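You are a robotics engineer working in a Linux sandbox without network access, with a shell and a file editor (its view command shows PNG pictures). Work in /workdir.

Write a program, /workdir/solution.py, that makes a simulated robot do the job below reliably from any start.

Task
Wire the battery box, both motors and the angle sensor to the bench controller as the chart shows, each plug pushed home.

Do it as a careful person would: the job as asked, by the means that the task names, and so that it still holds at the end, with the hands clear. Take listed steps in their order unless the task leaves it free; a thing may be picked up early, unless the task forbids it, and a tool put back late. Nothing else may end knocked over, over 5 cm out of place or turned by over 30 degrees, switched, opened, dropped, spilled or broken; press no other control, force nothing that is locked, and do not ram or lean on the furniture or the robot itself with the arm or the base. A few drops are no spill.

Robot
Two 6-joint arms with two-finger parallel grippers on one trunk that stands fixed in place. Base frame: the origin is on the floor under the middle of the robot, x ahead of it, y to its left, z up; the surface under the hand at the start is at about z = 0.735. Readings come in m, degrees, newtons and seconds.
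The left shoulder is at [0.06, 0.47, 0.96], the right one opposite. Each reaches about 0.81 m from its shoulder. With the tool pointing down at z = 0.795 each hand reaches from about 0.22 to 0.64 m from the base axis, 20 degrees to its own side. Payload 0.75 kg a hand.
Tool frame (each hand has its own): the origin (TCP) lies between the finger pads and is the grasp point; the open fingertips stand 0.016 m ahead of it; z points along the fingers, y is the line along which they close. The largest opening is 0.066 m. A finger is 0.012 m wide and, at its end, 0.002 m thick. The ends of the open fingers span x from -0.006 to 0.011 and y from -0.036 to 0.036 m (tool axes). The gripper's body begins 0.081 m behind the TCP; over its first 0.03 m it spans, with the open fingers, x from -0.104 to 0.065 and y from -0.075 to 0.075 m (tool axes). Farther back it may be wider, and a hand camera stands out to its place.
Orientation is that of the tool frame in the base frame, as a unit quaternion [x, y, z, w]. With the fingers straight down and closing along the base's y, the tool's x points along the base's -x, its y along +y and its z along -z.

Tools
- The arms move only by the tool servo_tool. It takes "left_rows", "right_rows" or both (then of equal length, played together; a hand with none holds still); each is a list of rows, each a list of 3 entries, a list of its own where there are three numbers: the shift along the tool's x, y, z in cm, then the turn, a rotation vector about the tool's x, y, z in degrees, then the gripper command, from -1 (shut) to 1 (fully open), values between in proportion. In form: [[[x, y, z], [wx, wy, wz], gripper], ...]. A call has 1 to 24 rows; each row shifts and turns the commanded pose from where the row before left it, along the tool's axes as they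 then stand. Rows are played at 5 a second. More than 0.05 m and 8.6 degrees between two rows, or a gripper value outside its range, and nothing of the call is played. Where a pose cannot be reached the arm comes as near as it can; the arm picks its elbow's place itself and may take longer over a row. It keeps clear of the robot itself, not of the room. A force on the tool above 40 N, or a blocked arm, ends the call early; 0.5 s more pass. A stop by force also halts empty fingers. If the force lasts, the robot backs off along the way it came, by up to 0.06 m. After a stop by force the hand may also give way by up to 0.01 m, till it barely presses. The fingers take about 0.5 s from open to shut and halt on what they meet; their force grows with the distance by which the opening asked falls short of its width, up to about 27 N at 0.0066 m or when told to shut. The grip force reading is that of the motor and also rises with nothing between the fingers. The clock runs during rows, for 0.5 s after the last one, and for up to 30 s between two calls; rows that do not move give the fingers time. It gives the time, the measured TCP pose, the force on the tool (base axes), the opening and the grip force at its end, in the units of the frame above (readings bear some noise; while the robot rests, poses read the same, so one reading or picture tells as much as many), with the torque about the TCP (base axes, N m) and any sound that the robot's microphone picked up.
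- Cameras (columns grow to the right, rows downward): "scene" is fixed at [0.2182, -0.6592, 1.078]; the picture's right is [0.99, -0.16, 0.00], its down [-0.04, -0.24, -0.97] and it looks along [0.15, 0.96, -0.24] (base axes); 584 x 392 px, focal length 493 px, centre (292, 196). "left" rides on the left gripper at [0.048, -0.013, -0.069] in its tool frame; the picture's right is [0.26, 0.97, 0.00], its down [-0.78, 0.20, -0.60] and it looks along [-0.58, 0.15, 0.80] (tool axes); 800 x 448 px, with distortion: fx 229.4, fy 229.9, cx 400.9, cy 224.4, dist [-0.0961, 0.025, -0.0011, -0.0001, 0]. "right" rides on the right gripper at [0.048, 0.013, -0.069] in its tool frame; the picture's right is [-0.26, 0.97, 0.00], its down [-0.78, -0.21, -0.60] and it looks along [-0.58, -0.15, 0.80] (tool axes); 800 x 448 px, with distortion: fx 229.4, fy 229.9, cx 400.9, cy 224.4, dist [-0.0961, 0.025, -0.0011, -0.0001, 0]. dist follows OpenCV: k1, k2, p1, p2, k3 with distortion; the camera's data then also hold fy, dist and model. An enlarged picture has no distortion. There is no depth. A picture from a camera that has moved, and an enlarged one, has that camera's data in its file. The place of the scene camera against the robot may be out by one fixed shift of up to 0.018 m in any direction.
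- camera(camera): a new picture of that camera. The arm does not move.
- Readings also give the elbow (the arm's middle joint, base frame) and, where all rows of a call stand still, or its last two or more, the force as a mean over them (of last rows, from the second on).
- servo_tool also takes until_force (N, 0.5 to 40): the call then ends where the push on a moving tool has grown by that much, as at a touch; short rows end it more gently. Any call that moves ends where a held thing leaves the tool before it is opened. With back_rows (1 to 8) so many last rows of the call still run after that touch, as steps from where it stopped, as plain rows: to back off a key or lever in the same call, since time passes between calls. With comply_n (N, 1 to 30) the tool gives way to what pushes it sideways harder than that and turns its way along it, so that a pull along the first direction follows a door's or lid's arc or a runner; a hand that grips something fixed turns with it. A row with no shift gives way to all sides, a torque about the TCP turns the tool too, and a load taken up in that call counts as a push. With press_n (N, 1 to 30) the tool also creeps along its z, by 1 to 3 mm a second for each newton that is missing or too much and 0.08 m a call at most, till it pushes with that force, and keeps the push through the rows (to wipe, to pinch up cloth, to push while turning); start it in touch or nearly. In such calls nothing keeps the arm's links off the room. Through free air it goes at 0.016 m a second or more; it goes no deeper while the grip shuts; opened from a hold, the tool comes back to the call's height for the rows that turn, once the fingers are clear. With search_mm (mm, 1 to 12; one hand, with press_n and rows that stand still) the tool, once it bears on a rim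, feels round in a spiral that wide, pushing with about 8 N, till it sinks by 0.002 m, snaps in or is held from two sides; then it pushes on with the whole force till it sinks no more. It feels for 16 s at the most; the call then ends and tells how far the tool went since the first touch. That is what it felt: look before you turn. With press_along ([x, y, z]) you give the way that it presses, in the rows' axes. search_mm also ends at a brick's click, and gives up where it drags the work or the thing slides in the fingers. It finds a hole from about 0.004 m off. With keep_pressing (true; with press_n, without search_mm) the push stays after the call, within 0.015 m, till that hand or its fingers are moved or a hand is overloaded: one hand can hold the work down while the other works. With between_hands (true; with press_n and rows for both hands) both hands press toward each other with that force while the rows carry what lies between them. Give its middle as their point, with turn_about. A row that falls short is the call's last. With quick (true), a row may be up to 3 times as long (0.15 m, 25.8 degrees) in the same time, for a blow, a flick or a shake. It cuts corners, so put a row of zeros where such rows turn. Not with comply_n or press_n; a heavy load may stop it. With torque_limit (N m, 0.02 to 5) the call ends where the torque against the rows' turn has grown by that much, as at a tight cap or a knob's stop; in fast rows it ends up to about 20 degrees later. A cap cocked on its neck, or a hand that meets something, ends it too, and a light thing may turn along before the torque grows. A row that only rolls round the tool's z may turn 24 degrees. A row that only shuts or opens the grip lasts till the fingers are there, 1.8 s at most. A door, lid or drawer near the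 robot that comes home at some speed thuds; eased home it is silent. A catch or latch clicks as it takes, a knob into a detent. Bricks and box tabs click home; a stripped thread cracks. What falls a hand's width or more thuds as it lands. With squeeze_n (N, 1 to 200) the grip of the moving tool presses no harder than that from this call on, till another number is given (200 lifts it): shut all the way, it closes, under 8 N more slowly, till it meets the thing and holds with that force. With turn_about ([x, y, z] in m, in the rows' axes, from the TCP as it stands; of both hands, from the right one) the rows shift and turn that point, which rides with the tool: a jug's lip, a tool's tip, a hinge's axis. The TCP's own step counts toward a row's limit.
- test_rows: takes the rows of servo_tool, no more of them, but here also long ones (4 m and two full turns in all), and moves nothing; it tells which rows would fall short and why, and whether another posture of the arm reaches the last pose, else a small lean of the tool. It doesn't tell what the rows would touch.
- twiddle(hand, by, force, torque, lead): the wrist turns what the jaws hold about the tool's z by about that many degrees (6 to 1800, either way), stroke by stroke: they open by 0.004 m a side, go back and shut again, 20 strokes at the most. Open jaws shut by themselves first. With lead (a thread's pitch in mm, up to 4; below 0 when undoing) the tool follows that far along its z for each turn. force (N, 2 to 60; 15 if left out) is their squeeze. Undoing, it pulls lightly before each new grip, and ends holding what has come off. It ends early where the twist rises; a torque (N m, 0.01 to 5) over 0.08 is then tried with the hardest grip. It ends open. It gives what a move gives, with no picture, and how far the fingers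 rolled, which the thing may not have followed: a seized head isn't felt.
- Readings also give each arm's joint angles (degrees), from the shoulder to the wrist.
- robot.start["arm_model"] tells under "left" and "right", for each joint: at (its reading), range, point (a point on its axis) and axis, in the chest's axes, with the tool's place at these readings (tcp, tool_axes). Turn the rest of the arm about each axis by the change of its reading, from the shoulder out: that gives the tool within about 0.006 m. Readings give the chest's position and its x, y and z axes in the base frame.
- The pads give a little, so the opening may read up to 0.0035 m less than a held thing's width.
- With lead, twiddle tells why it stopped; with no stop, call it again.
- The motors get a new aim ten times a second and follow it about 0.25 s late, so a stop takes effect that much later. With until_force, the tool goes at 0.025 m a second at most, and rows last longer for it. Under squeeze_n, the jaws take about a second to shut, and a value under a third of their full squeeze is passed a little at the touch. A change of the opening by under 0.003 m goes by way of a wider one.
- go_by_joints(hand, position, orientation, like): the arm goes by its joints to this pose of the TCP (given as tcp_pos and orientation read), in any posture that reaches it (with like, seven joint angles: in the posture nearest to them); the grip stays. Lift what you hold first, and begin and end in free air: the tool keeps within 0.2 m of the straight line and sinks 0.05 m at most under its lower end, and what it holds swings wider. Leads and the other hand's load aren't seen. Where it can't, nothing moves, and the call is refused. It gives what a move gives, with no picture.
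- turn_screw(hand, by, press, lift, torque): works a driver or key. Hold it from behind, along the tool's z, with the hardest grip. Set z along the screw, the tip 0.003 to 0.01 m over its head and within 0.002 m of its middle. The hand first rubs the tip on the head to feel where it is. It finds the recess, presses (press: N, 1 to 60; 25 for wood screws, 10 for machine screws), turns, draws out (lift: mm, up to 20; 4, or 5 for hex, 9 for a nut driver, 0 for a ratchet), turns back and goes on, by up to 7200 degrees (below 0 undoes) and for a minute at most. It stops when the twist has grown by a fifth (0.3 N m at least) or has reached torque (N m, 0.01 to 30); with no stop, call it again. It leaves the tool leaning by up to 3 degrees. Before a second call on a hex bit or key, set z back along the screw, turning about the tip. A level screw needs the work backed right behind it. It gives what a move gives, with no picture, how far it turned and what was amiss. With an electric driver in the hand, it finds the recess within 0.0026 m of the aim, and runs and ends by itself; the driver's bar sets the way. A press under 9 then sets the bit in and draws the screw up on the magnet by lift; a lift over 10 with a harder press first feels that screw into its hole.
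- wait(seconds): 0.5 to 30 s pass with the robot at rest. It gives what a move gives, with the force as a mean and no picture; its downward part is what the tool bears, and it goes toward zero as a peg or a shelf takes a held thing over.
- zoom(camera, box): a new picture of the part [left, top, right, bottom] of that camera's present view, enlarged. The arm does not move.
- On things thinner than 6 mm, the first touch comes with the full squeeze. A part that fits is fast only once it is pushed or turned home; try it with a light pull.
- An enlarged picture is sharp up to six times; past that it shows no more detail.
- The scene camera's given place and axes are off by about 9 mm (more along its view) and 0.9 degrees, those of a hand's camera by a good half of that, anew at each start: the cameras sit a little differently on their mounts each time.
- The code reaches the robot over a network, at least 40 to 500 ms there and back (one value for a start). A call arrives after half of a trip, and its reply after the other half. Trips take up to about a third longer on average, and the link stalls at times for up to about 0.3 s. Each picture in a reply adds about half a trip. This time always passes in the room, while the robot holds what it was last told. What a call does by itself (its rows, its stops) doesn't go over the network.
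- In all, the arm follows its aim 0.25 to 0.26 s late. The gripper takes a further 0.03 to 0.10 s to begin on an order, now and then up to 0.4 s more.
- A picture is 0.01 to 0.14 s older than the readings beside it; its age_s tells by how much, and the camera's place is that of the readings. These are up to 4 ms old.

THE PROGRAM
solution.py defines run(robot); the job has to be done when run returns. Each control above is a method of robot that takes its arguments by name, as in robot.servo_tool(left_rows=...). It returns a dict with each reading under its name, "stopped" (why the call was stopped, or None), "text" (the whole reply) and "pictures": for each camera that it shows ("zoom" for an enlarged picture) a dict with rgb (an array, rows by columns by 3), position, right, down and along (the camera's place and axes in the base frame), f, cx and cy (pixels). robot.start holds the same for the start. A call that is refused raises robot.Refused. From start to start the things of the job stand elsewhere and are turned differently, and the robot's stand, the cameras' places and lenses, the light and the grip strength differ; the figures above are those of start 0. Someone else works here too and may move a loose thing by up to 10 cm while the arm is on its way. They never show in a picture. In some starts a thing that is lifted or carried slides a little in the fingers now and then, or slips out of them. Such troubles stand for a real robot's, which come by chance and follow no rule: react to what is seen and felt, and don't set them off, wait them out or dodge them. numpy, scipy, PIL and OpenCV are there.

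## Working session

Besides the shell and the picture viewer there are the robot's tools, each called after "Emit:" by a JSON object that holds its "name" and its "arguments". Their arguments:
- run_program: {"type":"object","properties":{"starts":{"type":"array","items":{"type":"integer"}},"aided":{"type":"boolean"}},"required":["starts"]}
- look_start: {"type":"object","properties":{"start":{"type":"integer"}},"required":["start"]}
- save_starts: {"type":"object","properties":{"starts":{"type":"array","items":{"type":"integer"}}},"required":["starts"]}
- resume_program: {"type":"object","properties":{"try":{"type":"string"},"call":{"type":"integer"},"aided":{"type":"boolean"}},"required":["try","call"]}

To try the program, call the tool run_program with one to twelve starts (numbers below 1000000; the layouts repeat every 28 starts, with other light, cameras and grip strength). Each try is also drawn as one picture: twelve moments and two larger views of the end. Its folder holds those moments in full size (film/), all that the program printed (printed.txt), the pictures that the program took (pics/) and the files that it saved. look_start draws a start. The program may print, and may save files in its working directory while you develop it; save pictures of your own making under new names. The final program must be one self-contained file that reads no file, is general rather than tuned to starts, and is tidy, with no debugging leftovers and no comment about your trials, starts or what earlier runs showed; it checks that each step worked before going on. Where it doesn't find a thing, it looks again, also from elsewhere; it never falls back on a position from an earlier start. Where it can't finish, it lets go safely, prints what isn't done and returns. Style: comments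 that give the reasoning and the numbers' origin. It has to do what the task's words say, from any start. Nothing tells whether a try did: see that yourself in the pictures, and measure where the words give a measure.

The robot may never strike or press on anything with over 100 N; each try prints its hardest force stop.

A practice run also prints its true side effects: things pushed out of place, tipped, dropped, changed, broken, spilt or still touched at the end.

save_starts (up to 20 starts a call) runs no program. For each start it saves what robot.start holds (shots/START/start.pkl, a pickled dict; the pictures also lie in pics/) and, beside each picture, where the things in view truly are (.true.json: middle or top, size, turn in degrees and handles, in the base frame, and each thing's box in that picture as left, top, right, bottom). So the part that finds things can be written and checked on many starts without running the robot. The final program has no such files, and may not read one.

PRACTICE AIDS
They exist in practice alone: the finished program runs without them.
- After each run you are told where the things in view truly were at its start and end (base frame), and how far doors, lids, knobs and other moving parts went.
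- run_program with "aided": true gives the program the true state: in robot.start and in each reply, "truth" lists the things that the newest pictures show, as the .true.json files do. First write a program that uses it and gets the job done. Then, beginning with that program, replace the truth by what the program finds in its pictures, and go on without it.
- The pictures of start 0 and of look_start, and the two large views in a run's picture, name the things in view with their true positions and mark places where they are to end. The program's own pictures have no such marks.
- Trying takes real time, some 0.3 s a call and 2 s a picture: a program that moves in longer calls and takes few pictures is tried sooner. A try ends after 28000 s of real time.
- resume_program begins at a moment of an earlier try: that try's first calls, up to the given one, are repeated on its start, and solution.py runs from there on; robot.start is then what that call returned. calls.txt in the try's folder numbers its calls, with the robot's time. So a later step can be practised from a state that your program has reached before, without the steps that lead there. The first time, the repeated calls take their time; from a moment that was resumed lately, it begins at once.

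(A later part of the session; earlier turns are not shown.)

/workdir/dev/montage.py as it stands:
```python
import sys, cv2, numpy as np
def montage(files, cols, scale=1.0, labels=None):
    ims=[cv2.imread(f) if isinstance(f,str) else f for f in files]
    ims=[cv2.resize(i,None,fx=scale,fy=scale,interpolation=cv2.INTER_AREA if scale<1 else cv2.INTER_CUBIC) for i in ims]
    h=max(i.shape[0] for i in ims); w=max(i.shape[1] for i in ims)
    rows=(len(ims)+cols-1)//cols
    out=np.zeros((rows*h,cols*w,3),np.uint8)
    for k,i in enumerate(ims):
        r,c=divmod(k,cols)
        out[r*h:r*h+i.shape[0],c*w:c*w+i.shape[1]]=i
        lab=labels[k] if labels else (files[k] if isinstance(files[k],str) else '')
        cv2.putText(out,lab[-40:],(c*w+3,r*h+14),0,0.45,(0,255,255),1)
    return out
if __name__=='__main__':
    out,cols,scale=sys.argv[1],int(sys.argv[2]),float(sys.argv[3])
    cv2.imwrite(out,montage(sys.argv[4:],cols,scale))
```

```bash
cd /workdir; cat dev/p4_arm.py; cat dev/h.py; cat dev/probe.py; cat dev/summ.py dev/pv.py dev/ov.py dev/brief.sh
```

```text
# ---------------------------------------------------------------- one arm

OPEN = 0.066

# Joints from the waist to the wrist's roll. Friction holds each one still till its aim is SLACK ahead of it;
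# STIFFNESS (N m a radian) is the motor's torque over that lead. Both were measured from the readings.
SLACK = np.array([0.3, 0.55, 0.35, 0.1, 0.1, 0.3]) * DEG
STIFFNESS = np.array([55, 265, 210, 20, 130, 10])


class Arm:
    """Moves are planned in joint angles, so that friction can be made up for joint by joint.

    The angles q are the true ones as far as known: the readings plus the offsets that the camera has shown.
    """

    def __init__(self, robot, side):
        self.robot, self.side = robot, side
        self.outward = 1 if side == 'left' else -1
        start, model = robot.start, robot.start['arm_model'][side]
        chest = pose(np.transpose(start['chest axes']), start['chest position'])
        self.joints = [i for i, (low, high) in enumerate(model['range']) if high > low]
        self.model_angles = np.array(model['at'])[self.joints] * DEG
        self.model_points = apply(chest, np.array(model['point'])[self.joints])
        self.model_axes = unit(np.array(model['axis'])[self.joints] @ chest[:3, :3].T)
        self.model_tool = chest @ pose(Rotation.from_matrix(np.transpose(model['tool_axes'])).as_matrix(), model['tcp'])
        shoulder, elbow, wrist = self.model_points[[1, 2, 4]]
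        self.reach = np.linalg.norm(elbow - shoulder) + np.linalg.norm(wrist - elbow)
        self.offsets = np.zeros(6)
        self.lead = np.zeros(6)  # of the aim over the reading, in the middle of the slack
        self.opening = OPEN
        self.read(start)
        self.aim = self.reading
        self.view = start['pictures'][side]
        self.mount = inv(self.T) @ camera_pose(self.view)

    def kinematics(self, q):
        """The tool's pose and the Jacobian."""
        T, axes, points = np.eye(4), [], []
        for axis, point, angle in zip(self.model_axes, self.model_points, q - self.model_angles):
            axes.append(T[:3, :3] @ axis)
            points.append(apply(T, point))
            R = rot(axis * angle)
            T = T @ pose(R, point - R @ point)
        T = T @ self.model_tool
        return T, np.vstack([np.cross(axes, T[:3, 3] - points).T, np.transpose(axes)])

    def angles_for(self, T, q=None):
        """Joint angles for a pose, near q or else with the elbow up; None where it is out of reach."""
        if q is None:
            x, y, z = apply(T, [0, 0, -0.2]) - self.model_points[1]  # from the shoulder to the wrist
            if np.linalg.norm([x, y, z]) > self.reach:
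                return None
            waist = -self.outward * np.arctan2(y, x)
            q = np.array([waist, 25 * DEG, 95 * DEG, 0, 60 * DEG, waist])
        for _ in range(30):
            there, J = self.kinematics(q)
            error = gap(there, T)
            if np.abs(error).max() < 1e-6:
                return q
            step = np.linalg.solve(J.T @ J + 1e-6 * np.eye(6), J.T @ error)
            q = q + step / max(1, np.abs(step).max() / 0.3)
        return None

    def reach_for(self, T, q=None):
        """Joint angles for a pose that has to be reached."""
        q = self.angles_for(T, q)
        if q is None:
            raise Trouble(f'a pose is out of reach of the {self.side} arm')
        return q

    def ease(self, T):
        """Degrees to spare before the elbow or the wrist is too straight or a joint is near its end, and
        millimetres before the gripper comes too near the robot's stand: the least of these."""
        q = self.angles_for(T)
        if q is None:
            return -90
        _, shoulder, elbow, forearm, wrist, roll = (q - self.offsets) / DEG
        x, _, z = apply(T, [-0.02, 0, -0.07])  # the bound on this point is fitted to answers of test_rows
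        return min(2 * (67 - shoulder), elbow - 25, 165 - elbow, 130 - abs(forearm), wrist - 12, 120 - wrist, 165 - abs(roll),
                   (x + 0.3 * (z - TABLE) - 0.287) / MM)

    @property
    def q(self):
        return self.reading + self.offsets

    @property
    def T(self):
        return self.kinematics(self.q)[0]

    def call(self, control, **arguments):
        try:
            return getattr(self.robot, control)(**arguments)
        except self.robot.Refused as refusal:
            raise Trouble(f'{control} was refused for the {self.side} arm: {refusal}') from refusal

    def read(self, reply):
        # The joint readings are rounded to 0.1 degrees, a millimetre at the tool; its pose is read finer.
        tool = pose(Rotation.from_quat(reply[self.side + '_orientation']).as_matrix(), reply[self.side + '_tcp_pos'])
        rounded = np.array(reply[self.side + '_joint angles'])[self.joints] * DEG
        exact = self.angles_for(tool, rounded)
        self.reading = rounded if exact is None else exact
        self.width = reply[self.side + '_width']
        self.force = np.array(reply[self.side + '_wrist_force'])

    def play(self, aims, rest=1, motion=None):
        """One row for each of these aims of the motors, then rest rows that stand still. Gives the reply's text."""
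        grip = 2 * self.opening / OPEN - 1
        poses = [self.kinematics(aim)[0] for aim in [self.aim] + aims + aims[-1:] * rest]
        steps = [gap(np.eye(4), inv(a) @ b) for a, b in zip(poses, poses[1:])]
        rows = [[(100 * step[:3]).tolist(), (step[3:] / DEG).tolist(), grip] for step in steps]
        before, text = self.reading, ''
        for first in range(0, len(rows), 24):
            reply = self.call('servo_tool', **{self.side + '_rows': rows[first:first + 24]})
            self.read(reply)
            text += reply['text']
            if reply['stopped'] or 'out of reach' in reply['text']:
                # After that the rows count from where the tool has got to.
                self.aim = self.reading
                raise Trouble(f"the {self.side} arm was stopped: {reply['stopped'] or 'out of reach'}")
        self.aim = aims[-1]
        moved, ahead = self.reading - before if motion is None else motion, self.aim - self.reading
        self.lead = np.where(np.abs(moved) > 0.15 * DEG, ahead - np.sign(moved) * SLACK, np.clip(self.lead, ahead - SLACK, ahead + SLACK))
        return text

    def aim_for(self, q, motion):
        """The aim that brings the joints to q while they turn in the sense of motion."""
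        return q - self.offsets + self.lead + SLACK * np.clip(motion / (0.1 * DEG), -1, 1)

    def move(self, *poses, stride=0.035):
        """Go through the poses, at most stride and 7 degrees a row, straight in the joint angles."""
        aims, q = [self.aim], self.q
        for T in poses:
            goal = self.reach_for(T)
            a, b = self.aim_for(q, goal - q), self.aim_for(goal, goal - q)
            way = [self.kinematics(a + (b - a) * share)[0] for share in np.linspace(0, 1, 5)]
            longest = np.max([np.linalg.norm(gap(A, B).reshape(2, 3), axis=1) for A, B in zip(way, way[1:])], 0)
            count = int(4 * max(longest / [stride, 7 * DEG])) + 1
            # The first aim only takes up the slack, so that all joints set off together.
            aims += self.between(aims[-1], a) + [a + (b - a) * k / count for k in range(1, count + 1)]
            q, motion = goal, goal - q
        self.play(aims[1:], motion=motion if len(poses) > 1 else None)

    def travel(self, T, *then, stride=0.035):
        """Go to T on a nearly straight line, and on through the further poses."""
        start = self.T
        way = gap(start, T)
        shares = np.linspace(0, 1, int(np.linalg.norm(way[:3]) / 0.08) + 2)[1:-1]
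        stops = [pose(rot(share * way[3:]) @ start[:3, :3], start[:3, 3] + share * way[:3]) for share in shares]
        self.move(*[stop for stop in stops if self.ease(stop) > 0], T, *then, stride=stride)

    def press(self, T, ahead, force, rows=2):
        """Aim at pose T, on the way to pose ahead, and so much beyond it that the tool gives that force (base axes)."""
        q = self.reach_for(T, self.q)
        aim = self.aim_for(q, self.reach_for(ahead, q) - self.q) + self.kinematics(q)[1][:3].T @ force / STIFFNESS
        lead = self.lead
        text = self.play(self.between(self.aim, aim, rows))
        if np.any(force):
            self.lead = lead
        return text

    def between(self, a, b, least=1):
        count = max(least, int(np.abs(b - a).max() / (2 * DEG)) + 1)
        return [a + (b - a) * k / count for k in range(1, count + 1)]

    def settle(self, T, tolerance, tries=4):
        """Go to T, and make up for what is still missing. Friction alone reads as up to 5 N from below."""
        for _ in range(tries):
            lead = self.lead
            self.move(T, stride=0.012)
            if self.force[2] > 10 and self.T[2, 3] > T[2, 3] + 2 * MM:
                self.lead = lead
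                raise Trouble(f'the {self.side} hand has come down on something')
            if np.linalg.norm(gap(self.T, T)[:3]) < tolerance:
                break

    def set_opening(self, opening):
        self.opening = opening
        self.play([self.aim], rest=3)

    def look(self, points=None, fingers=(-1, 1)):
        """A picture, enlarged (up to the six times that are sharp) on the given points of the tool's frame."""
        if points is None:
            data = self.call('camera', camera=self.side)['pictures'][self.side]
        else:
            whole = Picture(self.view, self.mount)
            pixels = np.clip(whole.project(points), 0, whole.size)
            half = whole.size / 2 * np.clip(((np.ptp(pixels, axis=0) + 20) / whole.size).max(), 1 / 6, 1)
            middle = np.clip((pixels.min(0) + pixels.max(0)) / 2, half, whole.size - half)
            box = [int(round(v)) for v in np.r_[middle - half, middle + half]]
            data = self.call('zoom', camera=self.side, box=box)['pictures']['zoom']
        return Picture(data, self.mount).without_fingers(self.width, fingers)


"""development harness: logs and overlays around sol.py"""
import sol, cv2, pickle, sys, time, numpy as np
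from sol import *
np.set_printoptions(precision=1, suppress=True, linewidth=200)
S6=np.r_[[1000]*3,[57.3]*3]
LOG=None; STATE=dict(n=0,calls=0,t=0); REC=[]
def log(*a):
    global LOG
    if LOG is None: LOG=open('log.txt','w')
    print(f"[{STATE['calls']}]",*a,file=LOG,flush=True)
def show(pic,fit=None,im=None):
    if im is None:
        im=(255*(np.clip(pic.rgb[:,:,::-1],0,255)/255)**0.8).astype(np.uint8).copy()
        cv2.drawContours(im,cv2.findContours(pic.hidden,cv2.RETR_LIST,cv2.CHAIN_APPROX_SIMPLE)[0],-1,(0,160,255),1)
    if fit is not None and len(fit.edges):
        for u,g in zip(pic.project(apply(fit.T,fit.edges[:,:3])),fit.good):
            cv2.circle(im,tuple(np.round(np.clip(u,-1e3,2e3)*16).astype(int)),18,(255,255,0) if g else (255,0,255),-1,cv2.LINE_AA,4)
    return im
def install(robot):
    for name in ('servo_tool','camera','zoom','wait','go_by_joints'):
        def wrap(f):
            def g(**k):
                r=f(**k); STATE['calls']+=1; STATE['reply']=r
                extra=[l for l in r.get('text','').split('\n') if l.startswith(('heard','stopped','left hand','right hand'))]
                if extra or r.get('stopped'): log('   !',r['stopped'],extra)
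                return r
            return g
        setattr(robot,name,wrap(getattr(robot,name)))
    locate0=sol.locate
    def locate(pic,outline,guess,mask=None,**k):
        f=locate0(pic,outline,guess,mask,**k); STATE['n']+=1
        who=sys._getframe(1).f_code.co_name
        same=STATE.get('imc')==STATE['calls']
        STATE['im']=show(pic,f,STATE['im'] if same else None); STATE['imc']=STATE['calls']; cv2.imwrite(f"v{STATE['calls']:03d}.jpg",STATE['im'])
        if who in ('fit_plug','fit_row'): who=sys._getframe(2).f_code.co_name+'/'+who[4:]
        log(f'  {who}: {f.count}/{len(f.good)} change',guess.variation(f.T)*S6)
        if REC: REC[-1].setdefault('fits',[]).append((who,guess.T,guess.sigma,f.T,f.count,len(f.good)))
        return f
    sol.locate=locate
    look0=Arm.look
    def look(s,*a,**k):
        p=look0(s,*a,**k); r=STATE['reply']; d=list(r['pictures'].values())[0]
        d={k:v for k,v in d.items() if k!='rgb'}; d['png']=cv2.imencode('.jpg',list(r['pictures'].values())[0]['rgb'],[cv2.IMWRITE_JPEG_QUALITY,97])[1]
        REC.append(dict(d,call=STATE['calls'],who=sys._getframe(1).f_code.co_name,side=s.side,mount=s.mount,T=s.T,reading=s.reading,width=s.width,truth=r.get('truth')))
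        return p
    Arm.look=look
def dump(**k): pickle.dump(dict(k,pics=REC),open('rec.pkl','wb'))
def load(run):
    d=pickle.load(open(f'/workdir/runs/{run}/rec.pkl','rb'))
    for p in d['pics']: p['rgb']=cv2.imdecode(p['png'],1)
    return d

def trace(cls,name,after=None):
    f=getattr(cls,name)
    def fmt(x):
        if isinstance(x,Arm): return x.side
        if isinstance(x,Plan): return f'({x.arm.side} tilt {x.tilt/DEG:.0f} ease {x.ease:.0f})'
        if isinstance(x,np.ndarray) and x.shape==(4,4): return f'{np.round(x[:3,3]*1000).astype(int)}@{heading_of(x)/DEG:.0f}'
        if isinstance(x,list): return str([fmt(v) for v in x])
        if isinstance(x,float): return f'{x:.3f}'
        return 'fn' if callable(x) else str(x)
    def g(s,*a,**k):
        if after is None: log(name,*[fmt(x) for x in a])
        try: r=f(s,*a,**k)
        except Trouble as t: log('TROUBLE in',name,t); raise
        if after is not None: after(s,a,r,fmt)
        return r
    setattr(cls,name,g)
def main(robot):
    install(robot); jobs=[]
    init=Job.__init__
    def keep(s,*a): init(s,*a); jobs.append(s)
    Job.__init__=keep
    for n in ('connect','hover','insert','lay_down','tug','check','raise_clear'): trace(Job,n)
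    trace(Job,'hover',lambda s,a,r,fmt: r[1] and log('  COVERED'))
    trace(Job,'lift',lambda s,a,r,fmt: r or log('  CAGED'))
    trace(Job,'free_place',lambda s,a,r,fmt: log('  place',fmt(r)))
    trace(Job,'cable_path',lambda s,a,r,fmt: log('  path',fmt(r[::2]).replace("'",'')))
    trace(Job,'let_go',lambda s,a,r,fmt: None)
    trace(Job,'survey',lambda s,a,r,fmt: log('survey ->',*[c+fmt(p).replace("'",'') for c,p in s.plugs.items() if p],*[x[0]+'<'+y[0] for x,y in s.crossings if s.plugs[y]],'cpu',int(time.process_time())))
    trace(Job,'seated_plug',lambda s,a,r,fmt: log('  seated',a[1],r and gap(IDENTITY,inv(r[0]@socket_pose(a[1]))@r[1]@shift(BODY[0]))*S6))
    trace(Job,'grip',lambda s,a,r,fmt: log('  width',a[0].width,'held off',gap(IDENTITY,a[3]@s.held[a[0]])*S6,'F',a[0].force))
    trace(Job,'learn',lambda s,a,r,fmt: log('  row',fmt(s.row),a[0].offsets/DEG))
    trace(Job,'push_home',lambda s,a,r,fmt: log('  pushed',r))
    trace(Arm,'press',lambda s,a,r,fmt: log('     press',round(float(a[2][0]),1),gap(a[0],s.T)*S6,'F',s.force))
    trace(Arm,'set_opening',lambda s,a,r,fmt: a[0] or log('     press shut',s.width,fmt(s.T),'F',s.force))
    trace(Job,'grip_cable',lambda s,a,r,fmt: (log('  cable held',a[0].width),a[0].look(corners(shift(z=0.01),[0.04,0.03,0.0]))))
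    doubt0=sol.doubt
    def doubt(*a):
        r=doubt0(*a); log('  sight/doubt',(r*1e4).round()); return r
    sol.doubt=doubt
    try: sol.run(robot)
    finally: dump(row=jobs[0].row,first=[(a.side,q,T) for a,q,T in jobs[0].sightings]); log('end',time.process_time())
"""resume harness: one given round, with scene pictures along the carry"""
import h,sol,pickle,json,os
from h import *
def main(robot):
    cfg=json.load(open('/workdir/dev/probe.json'))
    st=robot.start
    if 'arm_model' not in st:
        s0=pickle.load(open('/workdir/shots/0/start.pkl','rb')); st['arm_model']=s0['arm_model']
        for k in ('chest axes','chest position'): st.setdefault(k,s0[k])
    st['pictures']={s:robot.camera(camera=s)['pictures'][s] for s in ('left','right')}
    film=[]
    def snap():
        film.append(robot.zoom(camera='scene',box=[130,110,490,352])['pictures']['zoom']['rgb'][:,:,::-1].copy())
    def wire(s):
        for arm in s.arms: s.find_mount(arm)
        for arm in s.arms: s.find_row(arm)
        s.home=set(COLOUR_OF)
        carry=Job.carry
        def carry2(j,arm,T):
            mv=arm.move
            def move(*poses,**k):
                for P in poses: mv(P,**k); snap()
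            arm.move=move; snap()
            try: carry(j,arm,T)
            finally: del arm.move
        if cfg.get('film'): Job.carry=carry2
        for socket in cfg['rounds']:
            s.survey(0); log('home',sorted(s.home))
            if socket is None: opt=s.next_plug()
            else:
                pl=s.plugs[COLOUR_OF[socket]]; opt=pl[min(len(pl)-1,s.open_sockets(COLOUR_OF[socket]).index(socket))],socket
            try: s.connect(*opt)
            except Trouble as t: print(t)
            for arm in s.arms: s.retire(arm)
        s.survey(0); s.flush=set(COLOUR_OF)
        if film:
            from montage import montage
            cv2.imwrite('carry.jpg',montage(film,4,0.55,[str(i) for i in range(len(film))]))
    Job.wire=wire
    h.main(robot)
import sys,glob,re
tot=[0]*7
for pat in sys.argv[1:]:
  for f in sorted(glob.glob(f'/workdir/runs/{pat}/log.txt'),key=lambda f:int(f.split('start')[-1].split('/')[0])):
    L=open(f).read(); ev=[]
    for l in L.split('\n'):
        m=re.match(r'\[(\d+)\] (.*)',l)
        if not m: continue
        t=m[2]
        if t.startswith('connect'): ev.append(' '+t.split('@')[1].split(' ',1)[1][:3])
        elif t.startswith('tug'): ev.append('~')
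        elif t.startswith('lay_down'): ev.append('_')
        elif t.startswith('raise_clear'): ev.append('^')
        elif 'CAGED' in t: ev.append('c')
        elif 'heard' in t and 'pop' in t: ev.append('!POP')
        elif t.startswith('TROUBLE in connect') or t.startswith('TROUBLE in check'): ev.append('?')
        elif t.startswith('check angle'): ev.append(' |')
        elif t.startswith('  pushed') and ev[-1] in(' |','+'): ev.append('+')
    s=''.join(ev); n=[L.count('] connect'),s.count('~'),s.count('_'),s.count('POP'),s.count('?'),s.count('+'),int(re.findall(r'\[(\d+)\]',L)[-1])]
    tot=[a+b for a,b in zip(tot,n)]
    print(f.split('/')[-2].replace('start',''),s,n[-1])
print('rounds,tugs,relays,pops,troubles,repush,calls',tot)
"""pv.py run cols scale call... : overlays or raw pictures of calls"""
import h,sys,os
from h import *
from montage import montage
run,cols,scale=sys.argv[1],int(sys.argv[2]),float(sys.argv[3])
d=None; ims=[]; labs=[]
for c in sys.argv[4:]:
    if ':' in c: run,c=c.split(':'); d=None
    d=d or load(run)
    p=[p for p in d['pics'] if p['call']>=int(c)][0]; f=f"/workdir/runs/{run}/v{p['call']:03d}.jpg"
    ims.append(cv2.imread(f) if os.path.exists(f) else p['rgb'][:,:,::-1].copy()); labs.append(f"{run[4:]} {p['call']} {p['who']} {p['side']}")
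cv2.imwrite('/workdir/view/m.jpg',montage(ims,cols,scale,labs))
"""ov.py run side cols scale call... : overview pictures (raw) at or after calls"""
import h,sys
from h import *
from montage import montage
run,side,cols,scale=sys.argv[1],sys.argv[2],int(sys.argv[3]),float(sys.argv[4])
d=load(run); ims=[]; labs=[]
for c in sys.argv[5:]:
    p=[p for p in d['pics'] if p['call']<=int(c) and p['who']=='overview' and p['side'][0]==side][-1]
    ims.append(p['rgb'][:,:,::-1].copy()); labs.append(f"{run[4:]} {p['call']}")
cv2.imwrite('/workdir/view/m.jpg',montage(ims,cols,scale,labs))
grep -v "press \|find_plug\|sight/\|grip/\|hover/\|  row \|overview/row\|seated_plug/\|find_mount\|find_row\|heard: snap\|TROUBLE in connect\| hover \| insert \|  width\| check \|pushed True" $1/log.txt | sed 's/ 742\]/]/g; s/; the commanded pose is now the measured one//g; s/\[.stopped in row.*//' | cut -c1-${2:-170}
```

```bash
cd /workdir; cat dev/p1_geometry.py dev/p2_models.py
```

```text
"""Wire the battery box, both motors and the angle sensor to the bench controller.

The arms are soft and their readings are some millimetres and degrees out, while a socket leaves
half a millimetre of play. So all fine work goes by the hand cameras: outline models of the fingers,
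a plug and the row of devices are fitted to the pictures, in the frame of the tool.
"""
import copy
import dataclasses
import functools
import itertools

import cv2
import numpy as np
from scipy.ndimage import gaussian_filter1d
from scipy.optimize import least_squares
from scipy.spatial.transform import Rotation

MM = 0.001
DEG = np.pi / 180
TABLE = 0.735

# The four lines of the wiring chart: a lead's colour and the two sockets that it joins.
WIRING = {'red': ('battery box', 'PWR'), 'yellow': ('winch motor', 'B'),
          'blue': ('catch motor', 'A'), 'green': ('angle sensor', '2')}
COLOUR_OF = {socket: colour for colour, sockets in WIRING.items() for socket in sockets}

IDENTITY = np.eye(4)


class Trouble(Exception):
    """A step did not work; the text says what was seen or felt."""


# ---------------------------------------------------------------- poses (4 x 4 matrices)

def pose(R=None, p=(0, 0, 0)):
    T = np.eye(4)
    if R is not None:
        T[:3, :3] = R
    T[:3, 3] = p
    return T


def rot(vector):
    return cv2.Rodrigues(np.asarray(vector, float))[0]


def rotvec(R):
    return Rotation.from_matrix(R).as_rotvec()


def shift(x=0, y=0, z=0):
    return pose(p=(x, y, z))


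def nudge(x):
    """The pose of a small shift x[:3] and turn x[3:]."""
    return pose(rot(x[3:]), x[:3])


def inv(T):
    return pose(T[:3, :3].T, -T[:3, :3].T @ T[:3, 3])


def gap(A, B):
    """Shift and turn that lead from pose A to pose B, in the axes that both are given in."""
    return np.r_[B[:3, 3] - A[:3, 3], rotvec(B[:3, :3] @ A[:3, :3].T)]


def apply(T, points):
    return np.asarray(points) @ T[:3, :3].T + T[:3, 3]


def unit(v):
    return v / (np.linalg.norm(v, axis=-1, keepdims=True) + 1e-12)


def spread(mm, degrees):
    """Standard deviations of a pose's three shifts and three turns."""
    return np.r_[np.ones(3) * mm * MM, np.ones(3) * degrees * DEG]


def corners(T, half):
    return apply(T, np.array([(a, b, c) for a in (-1, 1) for b in (-1, 1) for c in (-1, 1)]) * half)


def flat(p, heading):
    """A level pose at p whose x axis has that heading."""
    return pose(rot([0, 0, heading]), p)


def heading_of(T):
    return np.arctan2(T[1, 0], T[0, 0])


def leaning(tilt):
    """Tool axes with the fingers down, closing along y, and their tips swung forward by tilt."""
    return rot([0, -tilt, 0]) @ np.diag([-1.0, 1.0, -1.0])


# ---------------------------------------------------------------- shapes, as measured in enlarged pictures

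# An outline is an array with one row for each edge point: place (3), tangent (3), outward normal (3), kind.
# Kinds: any change of colour; the same, but the face is seen so flat that its sheen hides its colour; dark inside.
STEP, SHEEN, DARK = range(3)

# The devices are screwed down in one row. Its frame: origin on the table under the middle of the
# controller's front, x into the devices, y to the left. Each device: middle y, width, depth, height (mm).
DEVICES = [(271, 75, 65, 50), (170.2, 65.3, 50, 50), (0, 215.2, 70, 58), (-170.2, 65.3, 50, 50), (-270.7, 60, 50, 50)]
SOCKETS = {'battery box': 271, 'winch motor': 170.2, 'PWR': 85, 'A': 51, 'B': 17, 'C': -17, '1': -51, '2': -85,
           'catch motor': -170.2, 'angle sensor': -270.7}
ROUND = ('battery box', 'PWR')  # 6.4 mm across; the others are 13 x 9 mm

# A plug's frame: origin in the middle of its body, x toward its nose.
BODY = np.array([14, 8, 7]) * MM  # half sizes
NOSE = {'red': 10 * MM, 'yellow': 13 * MM, 'blue': 13 * MM, 'green': 13 * MM}

# Middle hue, half width of the hue range, least and most saturation. Purple is the angle sensor's housing.
HUES = {'red': (5, 13, 0.48, 1), 'yellow': (46, 11, 0.57, 1), 'green': (100, 30, 0.33, 1), 'blue': (220, 16, 0.33, 1),
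        'purple': (335, 22, 0.33, 1), 'wood': (34, 13, 0.17, 0.55)}

# Sections through a finger (mm): distance from its tip, tool x of the side that faces the camera, thickness.
FINGER = [(0, 6, 1.5), (40, 14.5, 20.3), (53, 19.5, 22), (64, 26.5, 24.5), (71, 24.5, 27), (80, 20, 33)]


def segment(a, b, outward, kind, spacing):
    a, b = np.asarray(a, float), np.asarray(b, float)
    n = max(1, round(np.linalg.norm(b - a) / spacing))
    points = a + (b - a) * ((np.arange(n) + 0.5) / n)[:, None]
    return np.c_[points, np.tile(np.r_[unit(b - a), outward, kind], (n, 1))]


def box_outline(lo, hi, radius, eye, spacing):
    """The silhouette of a box with rounded edges as seen from eye."""
    parts = []
    for k in range(3):
        ij = [(k + 1) % 3, (k + 2) % 3]
        for sign in np.array([(-1, -1), (-1, 1), (1, -1), (1, 1)]):
            corner = np.where(sign > 0, hi[ij], lo[ij])
            if ((eye[ij] - corner) * sign > 0).sum() != 1:
                continue
            # One of this edge's two faces is seen: the line of sight grazes its rounding.
            axis = corner - sign * radius
            sight = eye[ij] - axis
            sine, sight = radius / np.hypot(*sight), unit(sight)
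            across = np.array([-sight[1], sight[0]])
            normal = sight * sine + across * np.sign(across @ sign) * np.sqrt(1 - sine ** 2)
            a, b, outward = np.zeros((3, 3))
            a[ij] = b[ij] = axis + radius * normal
            outward[ij] = normal
            a[k], b[k] = lo[k] + radius + MM / 2, hi[k] - radius - MM / 2
            cosine = ((eye[ij] - corner) * sign).max() / np.linalg.norm(eye - (a + b) / 2)
            parts.append(segment(a, b, outward, SHEEN if cosine < 0.45 else STEP, spacing))
    return np.vstack(parts)


def socket_pose(name):
    return shift(0, SOCKETS[name] * MM, 30 * MM)


def seat_pose(name):
    """The pose of a plug that is home: its body lies against the device's front."""
    return socket_pose(name) @ shift(-BODY[0])


def socket_outline(name, spacing):
    middle = socket_pose(name)[:3, 3] - [0.2 * MM, 0, 0]
    if name in ROUND:
        angle = np.arange(0, 2 * np.pi, spacing / (4.8 * MM))
        outward = np.c_[0 * angle, np.cos(angle), np.sin(angle)]
        return np.c_[middle + 3.2 * MM * outward, np.cross([1, 0, 0], outward), outward, 0 * angle + DARK]
    y, z = np.eye(3)[1:] * MM
    return np.vstack([segment(middle + s * a - b, middle + s * a + b, unit(s * a), DARK, spacing)
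                      for s in (-1, 1) for a, b in ((6.5 * y, 3.7 * z), (4.5 * z, 5.7 * y))])


def row_outline(eye, chief=None):
    """The devices' fronts and tops and their sockets; the chief socket gets three times the points."""
    boxes = np.vstack([box_outline(np.array([0, y - w / 2, 0]) * MM, np.array([d, y + w / 2, h]) * MM, 3.5 * MM, eye, 4 * MM)
                       for y, w, d, h in DEVICES])
    boxes = boxes[(boxes[:, 0] < 5 * MM) | (boxes[:, 2] > 45 * MM)]
    return np.vstack([boxes] + [socket_outline(name, (0.5 if name == chief else 1.5) * MM) for name in SOCKETS])


def plug_outline(eye):
    """A plug's body, and the cone behind it that takes up the cable."""
    x0, x1, r0, r1 = np.array([-23.5, -15, 2.95, 4.07]) * MM
    sight = unit(eye[1:])
    sine = np.clip((r0 + (r1 - r0) / (x1 - x0) * (eye[0] - x0)) / np.hypot(*eye[1:]), -0.99, 0.99)
    normals = [sight * sine + s * np.array([-sight[1], sight[0]]) * np.sqrt(1 - sine ** 2) for s in (-1, 1)]
    cone = np.vstack([segment(np.r_[x0, r0 * n], np.r_[x1, r1 * n], np.r_[0, n], STEP, MM) for n in normals])
    body = box_outline(-BODY, BODY, 1.7 * MM, eye, 0.7 * MM)
    # Where the line of sight meets both of them there is no rim.
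    axis = np.outer(np.arange(-30, -14, 3) * MM, [1, 0, 0])
    past_cone = np.linalg.norm(np.cross(unit(body[:, None, :3] - eye), axis - eye), axis=2).min(1) > r1
    enter, leave = np.sort([(side * BODY - eye) / (cone[:, :3] - eye) for side in (-1, 1)], axis=0)
    return np.vstack([body[past_cone], cone[enter.max(1) > leave.min(1)]])


def finger_corner(side, width, up, near, outer):
    """A corner, in the tool's frame, of the finger's section that lies up (mm) from its tip."""
    ups, near_x, thickness = np.transpose(FINGER)
    x = np.interp(up, ups, near_x) if near else -4.1 - 0.34 * up
    y = 0.1 + (np.interp(up, ups, thickness) if outer else 0.09 * up)
    return np.array([x * MM, side * (width / 2 + y * MM), (16 - up) * MM])


def finger_section(side, width, up):
    return [finger_corner(side, width, up, near, outer) for near in (0, 1) for outer in (0, 1)]


@functools.cache
def finger_points(width):
    return np.array([point for side in (-1, 1) for up in range(0, 70, 4) for point in finger_section(side, width, up)])


def finger_outline(width):
    parts = []
    for side in (-1, 1):
        edges = [((1, 1, 1), (22, 1, 1), [1, side, 0], 2), ((1, 0, 0), (30, 0, 0), [-1, -side, 0], 2.5),
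                 ((0, 0, 0), (0, 1, 0), [0, -side, 1], 1.2), ((0, 1, 0), (0, 1, 1), [1, 0, 1], 1)]
        parts += [segment(finger_corner(side, width, *a), finger_corner(side, width, *b), outward, DARK, spacing * MM)
                  for a, b, outward, spacing in edges]
    return np.vstack(parts)
```

```bash
cd /workdir; cat dev/p3_vision.py
```

```text
# ---------------------------------------------------------------- fitting outlines to pictures

def camera_pose(data):
    axes = Rotation.from_matrix(np.c_[data['right'], data['down'], data['along']]).as_matrix()
    return pose(axes, data['position'])


class Picture:
    """A hand camera's picture. Mount is the camera's pose on the tool; all points are in the tool's frame."""

    def __init__(self, data, mount):
        self.rgb = cv2.GaussianBlur(data['rgb'].astype(np.float32), (0, 0), 0.8)
        self.hsv = np.moveaxis(cv2.cvtColor(self.rgb / 255, cv2.COLOR_RGB2HSV), 2, 0)
        self.size = np.array(self.rgb.shape[1::-1])
        self.f = np.array([data['f'], data.get('fy', data['f'])])
        self.centre = np.array([data['cx'], data['cy']]) - 0.5
        self.dist = data.get('dist')
        self.mount = mount
        self.hidden = np.zeros(self.rgb.shape[:2], np.uint8)
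        self.wood = self.mask('wood')

    def project(self, points):
        seen = apply(inv(self.mount), points)
        x = seen[..., :2] / np.maximum(seen[..., 2:], 0.005)
        if self.dist is not None:
            k1, k2, p1, p2, k3 = self.dist
            r2 = np.minimum((x ** 2).sum(-1, keepdims=True), 6.0)
            x = x * (1 + k1 * r2 + k2 * r2 ** 2 + k3 * r2 ** 3 + 2 * (x @ [p2, p1])[..., None]) + r2 * [p2, p1]
        return x * self.f + self.centre

    def ray(self, pixel):
        x = (np.asarray(pixel, float) - self.centre) / self.f
        if self.dist is not None:
            x = cv2.undistortPoints(x.reshape(1, 1, 2), np.eye(3), np.array(self.dist))[0, 0]
        return self.mount[:3, :3] @ np.r_[x, 1]

    def sees(self, pixels, margin=4):
        cells = np.round(pixels).astype(int)
        inside = ((cells >= margin) & (cells < self.size - margin)).all(-1)
        cells = np.clip(cells, 0, self.size - 1)
        return inside & (self.hidden[cells[..., 1], cells[..., 0]] == 0)

    def paint(self, bodies):
        """A mask of convex bodies, each given by its corners."""
        mask = np.zeros_like(self.hidden)
        for points in bodies:
            cv2.fillConvexPoly(mask, cv2.convexHull(np.round(self.project(np.array(points)) * 4).astype(np.int32)), 1, shift=2)
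        return mask

    def without(self, mask, margin=3):
        """The same picture with the mask's pixels left out of all fits."""
        other = copy.copy(self)
        other.hidden = self.hidden | cv2.dilate(mask.astype(np.uint8), np.ones((2 * margin + 1,) * 2))
        return other

    def without_fingers(self, width, sides):
        return self.without(self.paint([finger_section(side, width, a[0]) + finger_section(side, width, b[0])
                                        for side in sides for a, b in zip(FINGER, FINGER[1:])]))

    def mask(self, colour):
        hue, saturation, value = self.hsv
        middle, half, least, most = HUES[colour]
        alike = (np.abs((hue - middle + 180) % 360 - 180) < half) & (least < saturation) & (saturation <= most)
        return (alike & (value > 0.14)).astype(np.float32)

    def shows(self, colour, points):
        """Which of these points lie, give or take a pixel, on that colour."""
        mask = cv2.dilate(cv2.morphologyEx(self.mask(colour), cv2.MORPH_OPEN, np.ones((2, 2))), np.ones((3, 3)))
        pixels = self.project(points)
        return self.sees(pixels) & (lookup(mask, pixels[None])[0] > 0.5)

    def covered(self, colour, T):
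        """The share of a plug's top, where the fingers go, that other leads hide."""
        top = (self.paint([corners(T @ shift(2 * MM, 0, BODY[2]), np.array([9, 7, 0]) * MM)]) > 0) & (self.hidden == 0)
        return self.leads(but=colour)[top].sum() / max(1, top.sum())

    def crossings(self):
        """The pairs of leads (lower, upper) where one lies between two pieces of the other."""
        masks = {colour: cv2.morphologyEx(self.mask(colour), cv2.MORPH_OPEN, np.ones((2, 2))).astype(np.uint8) for colour in WIRING}
        lines = [np.ones((1, 13)), np.ones((13, 1)), np.eye(9), np.eye(9)[::-1]]
        bridged = {colour: np.max([cv2.morphologyEx(mask, cv2.MORPH_CLOSE, line.astype(np.uint8)) for line in lines], 0)
                   for colour, mask in masks.items()}
        return {(lower, upper) for lower, upper in itertools.permutations(WIRING, 2)
                if (bridged[lower] & masks[upper] & ~masks[lower]).sum() > 5}

    def leads(self, but=None):
        """A mask of the leads, without specks."""
        masks = [cv2.morphologyEx(self.mask(colour), cv2.MORPH_OPEN, np.ones((3, 3))) for colour in WIRING if colour != but]
        return np.max(masks, axis=0)


@dataclasses.dataclass
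class Guess:
    T: np.ndarray  # where a thing is expected in the tool's frame
    sigma: np.ndarray  # how far that may be out, along and about the axes of the pivot
    pivot: np.ndarray

    def varied(self, x):
        return self.pivot @ nudge(x) @ inv(self.pivot) @ self.T

    def variation(self, T):
        return gap(np.eye(4), inv(self.pivot) @ T @ inv(self.T) @ self.pivot)


@dataclasses.dataclass
class Fit:
    T: np.ndarray  # the thing's pose in the tool's frame
    edges: np.ndarray  # the outline's points that were in view
    good: np.ndarray  # which of them lie on an edge of the picture
    score: float = -np.inf

    @property
    def count(self):
        return self.good.sum()

    @property
    def share(self):
        return self.count / max(1, len(self.good))


def lookup(image, pixels):
    pixels = np.asarray(pixels, np.float32)
    return cv2.remap(image, pixels[..., 0], pixels[..., 1], cv2.INTER_LINEAR, borderMode=cv2.BORDER_REPLICATE)


def in_picture(picture, T, edges):
    """The pixels of an outline at pose T, and its outward normals there."""
    points = apply(T, edges[:, :3])
    pixels = picture.project(points)
    along, outward = (picture.project(points + 1e-4 * edges[:, k:k + 3] @ T[:3, :3].T) - pixels for k in (3, 6))
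    normals = unit(along)[:, ::-1] * [1, -1]
    return pixels, normals * np.where((outward * normals).sum(1) < 0, -1, 1)[:, None]


def find_edges(picture, pixels, normals, kind, reach, mask):
    """How far along each normal the likeliest edge lies. With a mask, only the rim of that colour counts."""
    steps = np.arange(-reach - 3, reach + 3.01, 0.25)
    lines = pixels[:, None] + normals[:, None] * steps[:, None]
    slope = 4 * gaussian_filter1d(lookup(picture.rgb, lines), 2, axis=1, order=1)
    strength = np.where((kind == DARK)[:, None], np.maximum(slope.mean(2), 0), np.sqrt((slope ** 2).mean(2)))
    if mask is not None:
        # A sheeny face can only be told from the table, if that lies beyond it.
        sheen = (kind == SHEEN)[:, None] & (lookup(picture.wood, (pixels + 30 * normals)[:, None]) > 0.5)
        inside = np.where(sheen, 1 - lookup(picture.wood, lines), lookup(mask, lines))
        strength = strength * (np.roll(inside, 12, 1) - np.roll(inside, -12, 1) > 0.5)
    # A slope of 1.2 grey levels a pixel lies just above the cameras' grain.
    peak = (strength >= np.roll(strength, 1, 1)) & (strength > np.roll(strength, -1, 1)) & (strength > 1.2)
    value = peak * (np.abs(steps) <= reach) * np.sqrt(strength) * np.exp(-0.5 * (steps / (0.6 * reach)) ** 2) * picture.sees(lines)
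    return steps[value.argmax(1)], value.max(1) > 0


def solve(picture, edges, targets, normals, weight, T, guess, tolerance):
    """From T on, the pose near guess that lays the outline on the targets; far targets count less and less."""
    x, sigma = guess.variation(T), guess.sigma

    def misses(x):
        return ((picture.project(apply(guess.varied(x), edges[:, :3])) - targets) * normals).sum(1)

    for _ in range(5):
        miss = misses(x)
        J = np.array([(misses(x + 1e-6 * e) - miss) / 1e-6 for e in np.eye(6)]).T
        weighted = J.T * weight / (1 + (miss / tolerance) ** 2)
        x = x - np.linalg.solve(weighted @ J + np.diag(sigma ** -2.0), weighted @ miss + x / sigma ** 2)
    return guess.varied(x)


def refine(picture, outline, T, guess, mask=None, reaches=(10, 6, 3, 2)):
    """Draw an outline onto the nearby edges, searching over ever fewer pixels."""
    for reach in reaches:
        edges = outline(apply(inv(T), picture.mount[:3, 3]))
        pixels, normals = in_picture(picture, T, edges)
        seen = picture.sees(pixels)
        edges, pixels, normals = edges[seen], pixels[seen], normals[seen]
        if len(edges) < 8:
            return Fit(guess.T, edges, np.zeros(len(edges), bool))
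        distance, found = find_edges(picture, pixels, normals, edges[:, 9], reach, mask)
        targets = pixels + normals * distance[:, None]
        T = solve(picture, edges, targets, normals, found / reach, T, guess, reach / 3)
    good = found & (np.abs(((picture.project(apply(T, edges[:, :3])) - targets) * normals).sum(1)) < 1.2)
    surprise = ((guess.variation(T) / guess.sigma) ** 2).sum()
    return Fit(T, edges, good, good.sum() - 0.3 * len(good) - 0.5 * surprise)


def edge_directions(picture, mask, shrink):
    """A shrunk picture of the edges' directions, as cosine and sine of the double angle."""
    small = cv2.resize(picture.rgb if mask is None else 100 * mask, None, fx=1 / shrink, fy=1 / shrink, interpolation=cv2.INTER_AREA)
    gx, gy = (np.atleast_3d(cv2.Sobel(small, cv2.CV_32F, dx, 1 - dx) / 8) for dx in (1, 0))
    free = cv2.resize(cv2.dilate(picture.hidden, np.ones((9, 9))), small.shape[1::-1], interpolation=cv2.INTER_NEAREST) == 0
    field = np.dstack([(gx * gx - gy * gy).mean(2), (2 * gx * gy).mean(2)]) * (free / ((gx * gx + gy * gy).mean(2) + 9))[..., None]
    return cv2.GaussianBlur(field.astype(np.float32), (0, 0), 1.0)


def locate(picture, outline, guess, mask=None, tries=32):
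    """Find a thing: views of it from the guess's range are slid over the shrunk picture, and the best are refined."""
    fits = [refine(picture, outline, guess.T, guess, mask)]
    edges = outline(apply(inv(guess.T), picture.mount[:3, 3]))
    expected = in_picture(picture, guess.T, edges)[0]
    near = (np.abs(expected / picture.size - 0.5) < 0.65).all(1)
    if near.sum() < 8:
        return fits[0]
    edges, expected = edges[near], expected[near]
    # A shrunk pixel is not to be much over 3 mm, or the sockets' rims run together.
    distance = np.median(np.linalg.norm(apply(guess.T, edges[:, :3]) - picture.mount[:3, 3], axis=1))
    shrink = 4 if picture.f[0] * MM / distance > 1.2 else 2
    poses = [guess.T] + [guess.varied(guess.sigma * x) for x in np.random.default_rng(0).normal(size=(tries, 6))]
    views = [in_picture(picture, T, edges) for T in poses]
    slides = np.array([np.median(pixels - expected, 0) for pixels, _ in views])
    span = int(min(2.5 * slides.std(0).max(), 250) / shrink) + 2
    side = 2 * span + 1
    field = np.pad(edge_directions(picture, mask, shrink), ((side, side), (side, side), (0, 0)))
    matches = []
    for T, (pixels, normals), slide in zip(poses, views, slides):
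        score = np.zeros((side, side), np.float32)
        for (u, v), (a, b) in zip(np.round((pixels - slide + 0.5) / shrink - 0.5).astype(int) + span + 1, normals):
            if 0 <= u <= field.shape[1] - side and 0 <= v <= field.shape[0] - side:
                score += field[v:v + side, u:u + side] @ np.float32([a * a - b * b, 2 * a * b])
        v, u = np.unravel_index(score.argmax(), score.shape)
        matches.append((score.max(), T, pixels - slide + shrink * (np.array([u, v]) - span), normals))
    for _, T, targets, normals in sorted(matches, key=lambda match: -match[0])[:tries // 6]:
        T = solve(picture, edges, targets, normals, np.full(len(edges), 0.05), T, guess, 1000)
        fits.append(refine(picture, outline, T, guess, mask, (2.5 * shrink, 1.5 * shrink, 3, 2)))
    best = max(fits, key=lambda fit: fit.score)
    for reaches in ((24, 24, 16, 10, 6, 3, 2), (10, 10, 6, 3, 2), (4, 3, 2)):
        best = max(best, refine(picture, outline, best.T, guess, mask, reaches), key=lambda fit: fit.score)
    return best


def doubt(picture, fit, point):
    """How far a point of a fitted thing may be out along each of its axes, if each edge is good to a pixel."""
    edges = fit.edges[fit.good]
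    pixels, normals = in_picture(picture, fit.T, edges)
    guess = Guess(fit.T, spread(10, 3), fit.T @ shift(*point))
    J = np.array([((picture.project(apply(guess.varied(1e-6 * e), edges[:, :3])) - pixels) * normals).sum(1) / 1e-6 for e in np.eye(6)])
    return np.sqrt(np.diag(np.linalg.inv(J @ J.T + np.diag(guess.sigma ** -2.0)))[:3])


def thick_spots(picture, colour, tool, height, radius):
    """Where, on the level plane at that height, the colour is thicker than twice radius; the thickest first."""
    depth = cv2.distanceTransform(((picture.mask(colour) > 0) & (picture.hidden == 0)).astype(np.uint8), cv2.DIST_L2, 5)
    eye = apply(tool, picture.mount[:3, 3])
    spots = []
    for v, u in np.argwhere((depth >= 2) & (depth == cv2.dilate(depth, np.ones((5, 5))))):
        ray = tool[:3, :3] @ picture.ray((u, v))
        if ray[2] < -0.1:
            distance = (height - eye[2]) / ray[2]
            spots.append((depth[v, u] * distance / picture.f[0], eye + distance * ray))
    kept = []
    for thickness, place in sorted(spots, key=lambda spot: -spot[0]):
        if thickness > radius and all(np.linalg.norm(place - other) > 3 * radius + 8 * MM for other in kept):
            kept.append(place)
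    return kept


def fit_plug(picture, colour, T, sigma, pivot=0.0):
    """Fit a plug that is expected at T, turned if at all about that point of its axis. Other leads may lie across it."""
    guess = Guess(T, sigma, T @ shift(pivot))
    return locate(picture.without(picture.leads(but=colour), 2), plug_outline, guess, picture.mask(colour))


def fit_row(picture, T, sigma, chief=None, tries=32):
    """Fit the row of devices that is expected at T. Leads may stand before it."""
    return locate(picture.without(picture.leads()), lambda eye: row_outline(eye, chief), Guess(T, sigma, IDENTITY), tries=tries)


def find_plug(picture, colour, tool, spot):
    """Fit a plug that is seen at spot, whichever way it points."""
    mask = picture.mask(colour)
    free = (picture.hidden == 0) & (picture.leads(but=colour) == 0)
    tail = corners(shift(-22 * MM), np.array([9, 3, 3]) * MM)
    ahead = corners(shift(24 * MM), np.array([7, 6, 4]) * MM)
    rim = corners(np.eye(4), BODY + 4 * MM)

    def likeness(T):
        # The body and its cable have the colour; the nose and the table around do not.
        inner = picture.paint([corners(T, BODY), apply(T, tail)]) > 0
        outer = picture.paint([apply(T, ahead), apply(T, rim)]) > 0
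        return ((2 * mask[inner & free] - 1).sum() - mask[outer & free & ~inner].sum()) / max(1, inner.sum())

    def likeliest(place):
        return max((inv(tool) @ flat(place, heading * DEG) @ shift(x * MM) for heading in range(0, 360, 15) for x in (-5, 0, 5)), key=likeness)

    level = spread(np.array([4, 4, 3]), np.array([3, 3, 7]))
    fits = [fit_plug(picture, colour, likeliest(spot), level)]
    if fits[0].share < 0.9:
        # With its cable hidden, a plug looks much the same from both ends. It may also rest askew on another lead;
        # so free a fit finds more edges by chance, and has to be clearly better.
        fits.append(fit_plug(picture, colour, fits[0].T @ flat((0, 0, 0), np.pi), level))
        ray = apply(tool, picture.mount[:3, 3]) - spot
        raised = [fit_plug(picture, colour, likeliest(spot + ray * height / ray[2]), spread(6, 9)) for height in (5 * MM, 20 * MM)]
        fits += [dataclasses.replace(fit, score=fit.score - 12) for fit in raised if fit.share > 0.8]
    return max(fits, key=lambda fit: fit.score + 3 * (tool @ fit.T)[0, 0])  # most plugs point toward the devices
```

```bash
cd /workdir; sh dev/brief.sh runs/029_start15 200 | head -90
```

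```text
[18] survey -> red[[336 265 739]@-3, [342 370 739]@-3] yellow[[399 -72 740]@-17, [427  28 741]@-16] blue[[378 124 738]@23, [336 221 740]@24] green[[ 435 -286  738]@26, [ 388 -191  739]@26] cpu 12
[18] connect [427  28 741]@-16 winch motor
[61] survey -> red[[337 267 739]@-3, [344 373 738]@-3] yellow[[389  -9 737]@-57] blue[[379 127 738]@23, [337 224 740]@24] green[[ 437 -282  739]@27, [ 390 -188  741]@26] b<y cpu 23
[61] connect [389  -9 737]@-57 B
[101] survey -> red[[338 265 740]@-3, [344 371 738]@-3] blue[[380 124 739]@23, [338 220 740]@23] green[[ 437 -283  739]@27, [ 390 -189  740]@26] cpu 33
[101] connect [ 390 -189  740]@26 2
[137] survey -> red[[338 268 740]@-3, [345 374 738]@-3] blue[[381 127 739]@23, [339 224 740]@23] green[[ 418 -235 ]@-45] cpu 42
[137] connect [ 418 -235 ]@-45 angle sensor
[176] survey -> red[[339 267 739]@-3, [345 373 738]@-3] blue[[382 126 738]@23, [340 222 740]@24] cpu 51
[176] connect [382 126 738]@23 catch motor
[176]   place [331  26]@-30
[189] raise_clear left catch motor
[190] lay_down left [331  26]@-30
[204] survey -> red[[338 269 740]@-0, [345 373 739]@-3] blue[[332  36 738]@-60, [361 239 740]@80] y<b cpu 63
[204] connect [332  36 738]@-60 catch motor
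[213] TROUBLE in grip the fingers shut to 13.2 mm, which is not the width of the blue plug
[228] survey -> red[[338 270 738]@-0, [343 373 740]@-3] blue[[327  33 740]@-64, [360 238 741]@79] y<b cpu 75
[228] connect [360 238 741]@79 A
[230]   COVERED
[232] tug [358 239]@79 A
[232]   path [[354 219]@79, [354 199]@86, [353 179]@89, [354 159]@94, [351 139]@82, [346 120]@75]
[232]   place [381 159]@30
[238]   cable held 0.002
[251] survey -> red[[338 269 740]@0, [345 373 738]@-3] blue[[298  68 738]@-51, [387 149 738]@30] y<b cpu 85
[251] connect [387 149 738]@30 A
[298] survey -> red[[338 269 739]@-0, [345 373 739]@-3] blue[[308  63 739]@-101] y<b cpu 96
[298] connect [308  63 739]@-101 catch motor
[298]   place [306  43]@-30
[308]    ! stopped in row 1 (left hand): the force on the tool passed its limit at 40 N (the readings are from after the stop) 
[308] TROUBLE in set_opening the left arm was stopped: stopped in row 1 (left hand): the force on the tool passed its limit at 40 N (the readings are from after the stop)
[308] TROUBLE in grip the left arm was stopped: stopped in row 1 (left hand): the force on the tool passed its limit at 40 N (the readings are from after the stop)
[321] survey -> red[[337 270 738]@-0, [343 372 740]@-3] blue[[304  63 737]@-102] y<b cpu 106
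[321] connect [337 270 738]@-0 PWR
[355] survey -> red[[350 361 739]@55] blue[[310  68]@-105] y<b b<r y<r cpu 114
[355] connect [350 361 739]@55 battery box
[404] survey -> blue[[306  66 738]@-103] y<b cpu 125
[404] connect [306  66 738]@-103 catch motor
[404]   place [280  46]@-30
[410] TROUBLE in grip the left hand has come down on something
[421] survey -> blue[[304  67 740]@-104] y<b cpu 133
[421] connect [304  67 740]@-104 catch motor
[421] tug [304  67 740]@-104 catch motor
[421]   path [[309  86]@-104, [312 106]@-95, [316 125]@-106, [320 145]@-104, [322 165]@-92, [314 183]@-54]
[421]   place [305 -33]@-30
[427]   cable held 0.0024
[429]    ! None ['heard: pop']
[437] survey -> blue[[323 -34 741]@-78, [368 120 741]@59] y<b cpu 138
[437] connect [323 -34 741]@-78 catch motor
[444] TROUBLE in grip the fingers shut to 12.7 mm, which is not the width of the blue plug
[456] survey -> blue[[323 -39 745]@-79, [366 121]@60] y<b cpu 145
[456] connect [366 121]@60 A
[523] survey -> blue[[323  36 737]@-120] y<b cpu 157
[523] connect [323  36 737]@-120 catch motor
[523]   place [305  36]@-30
[533] TROUBLE in grip the fingers shut to 12.9 mm, which is not the width of the blue plug
[544] survey -> blue[[321  37 739]@-120] y<b cpu 164
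[544] connect [321  37 739]@-120 catch motor
[544] tug [321  37 739]@-120 catch motor
[544]   path [[331  54]@-120, [340  72]@-118, [350  89]@-129, [367 100]@-147, [375 118]@-116, [380 137]@-92]
[544]   place [380 -83]@-30
[550]   cable held 0.0012
[559] survey -> blue[[347  -1 741]@-103] y<b cpu 168
[559] connect [347  -1 741]@-103 catch motor
[559]   place [355  -1]@-30
[568] TROUBLE in grip the fingers shut to 12.9 mm, which is not the width of the blue plug
[579] survey -> blue[[349  -8 737]@76] y<b cpu 173
[579] connect [349  -8 737]@76 catch motor
[592] survey -> blue[[350 -11 735]@78] y<b cpu 180
[592] connect [350 -11 735]@78 catch motor
[592] tug [350 -11 735]@78 catch motor
[592]   path [[346 -30]@78, [342 -50]@78, [338 -69]@78, [334 -89]@78, [ 329 -108 ]@78, [ 325 -128 ]@78]
[592] TROUBLE in tug the blue cable cannot be got at
[599] survey -> blue[[348  -4 740]@-104] y<b cpu 184
[599] connect [348  -4 740]@-104 catch motor
[599]   place [355  -4]@-30
[608] TROUBLE in grip the fingers shut to 13.1 mm, which is not the width of the blue plug
[615] survey -> blue[[354   2]@-103] y<b cpu 192
[615] connect [354   2]@-103 catch motor
[615]   place [355   2]@-30
[624] TROUBLE in grip the fingers shut to 13.0 mm, which is not the width of the blue plug
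[635] survey -> blue[[355  -7 738]@81] y<b cpu 198
[635] connect [355  -7 738]@81 catch motor
[635] tug [355  -7 738]@81 catch motor
[635]   path [[352 -27]@81, [349 -47]@81, [345 -66]@81, [342 -86]@81, [ 339 -106 ]@81, [ 335 -125 ]@81]
[635] TROUBLE in tug the blue cable cannot be got at
[635] end 198.448729458
```

```bash
cd /workdir/dev; python ov.py 029_start15 l 2 0.75 176 204 251 298 437 523
```

```text
(no output)
```

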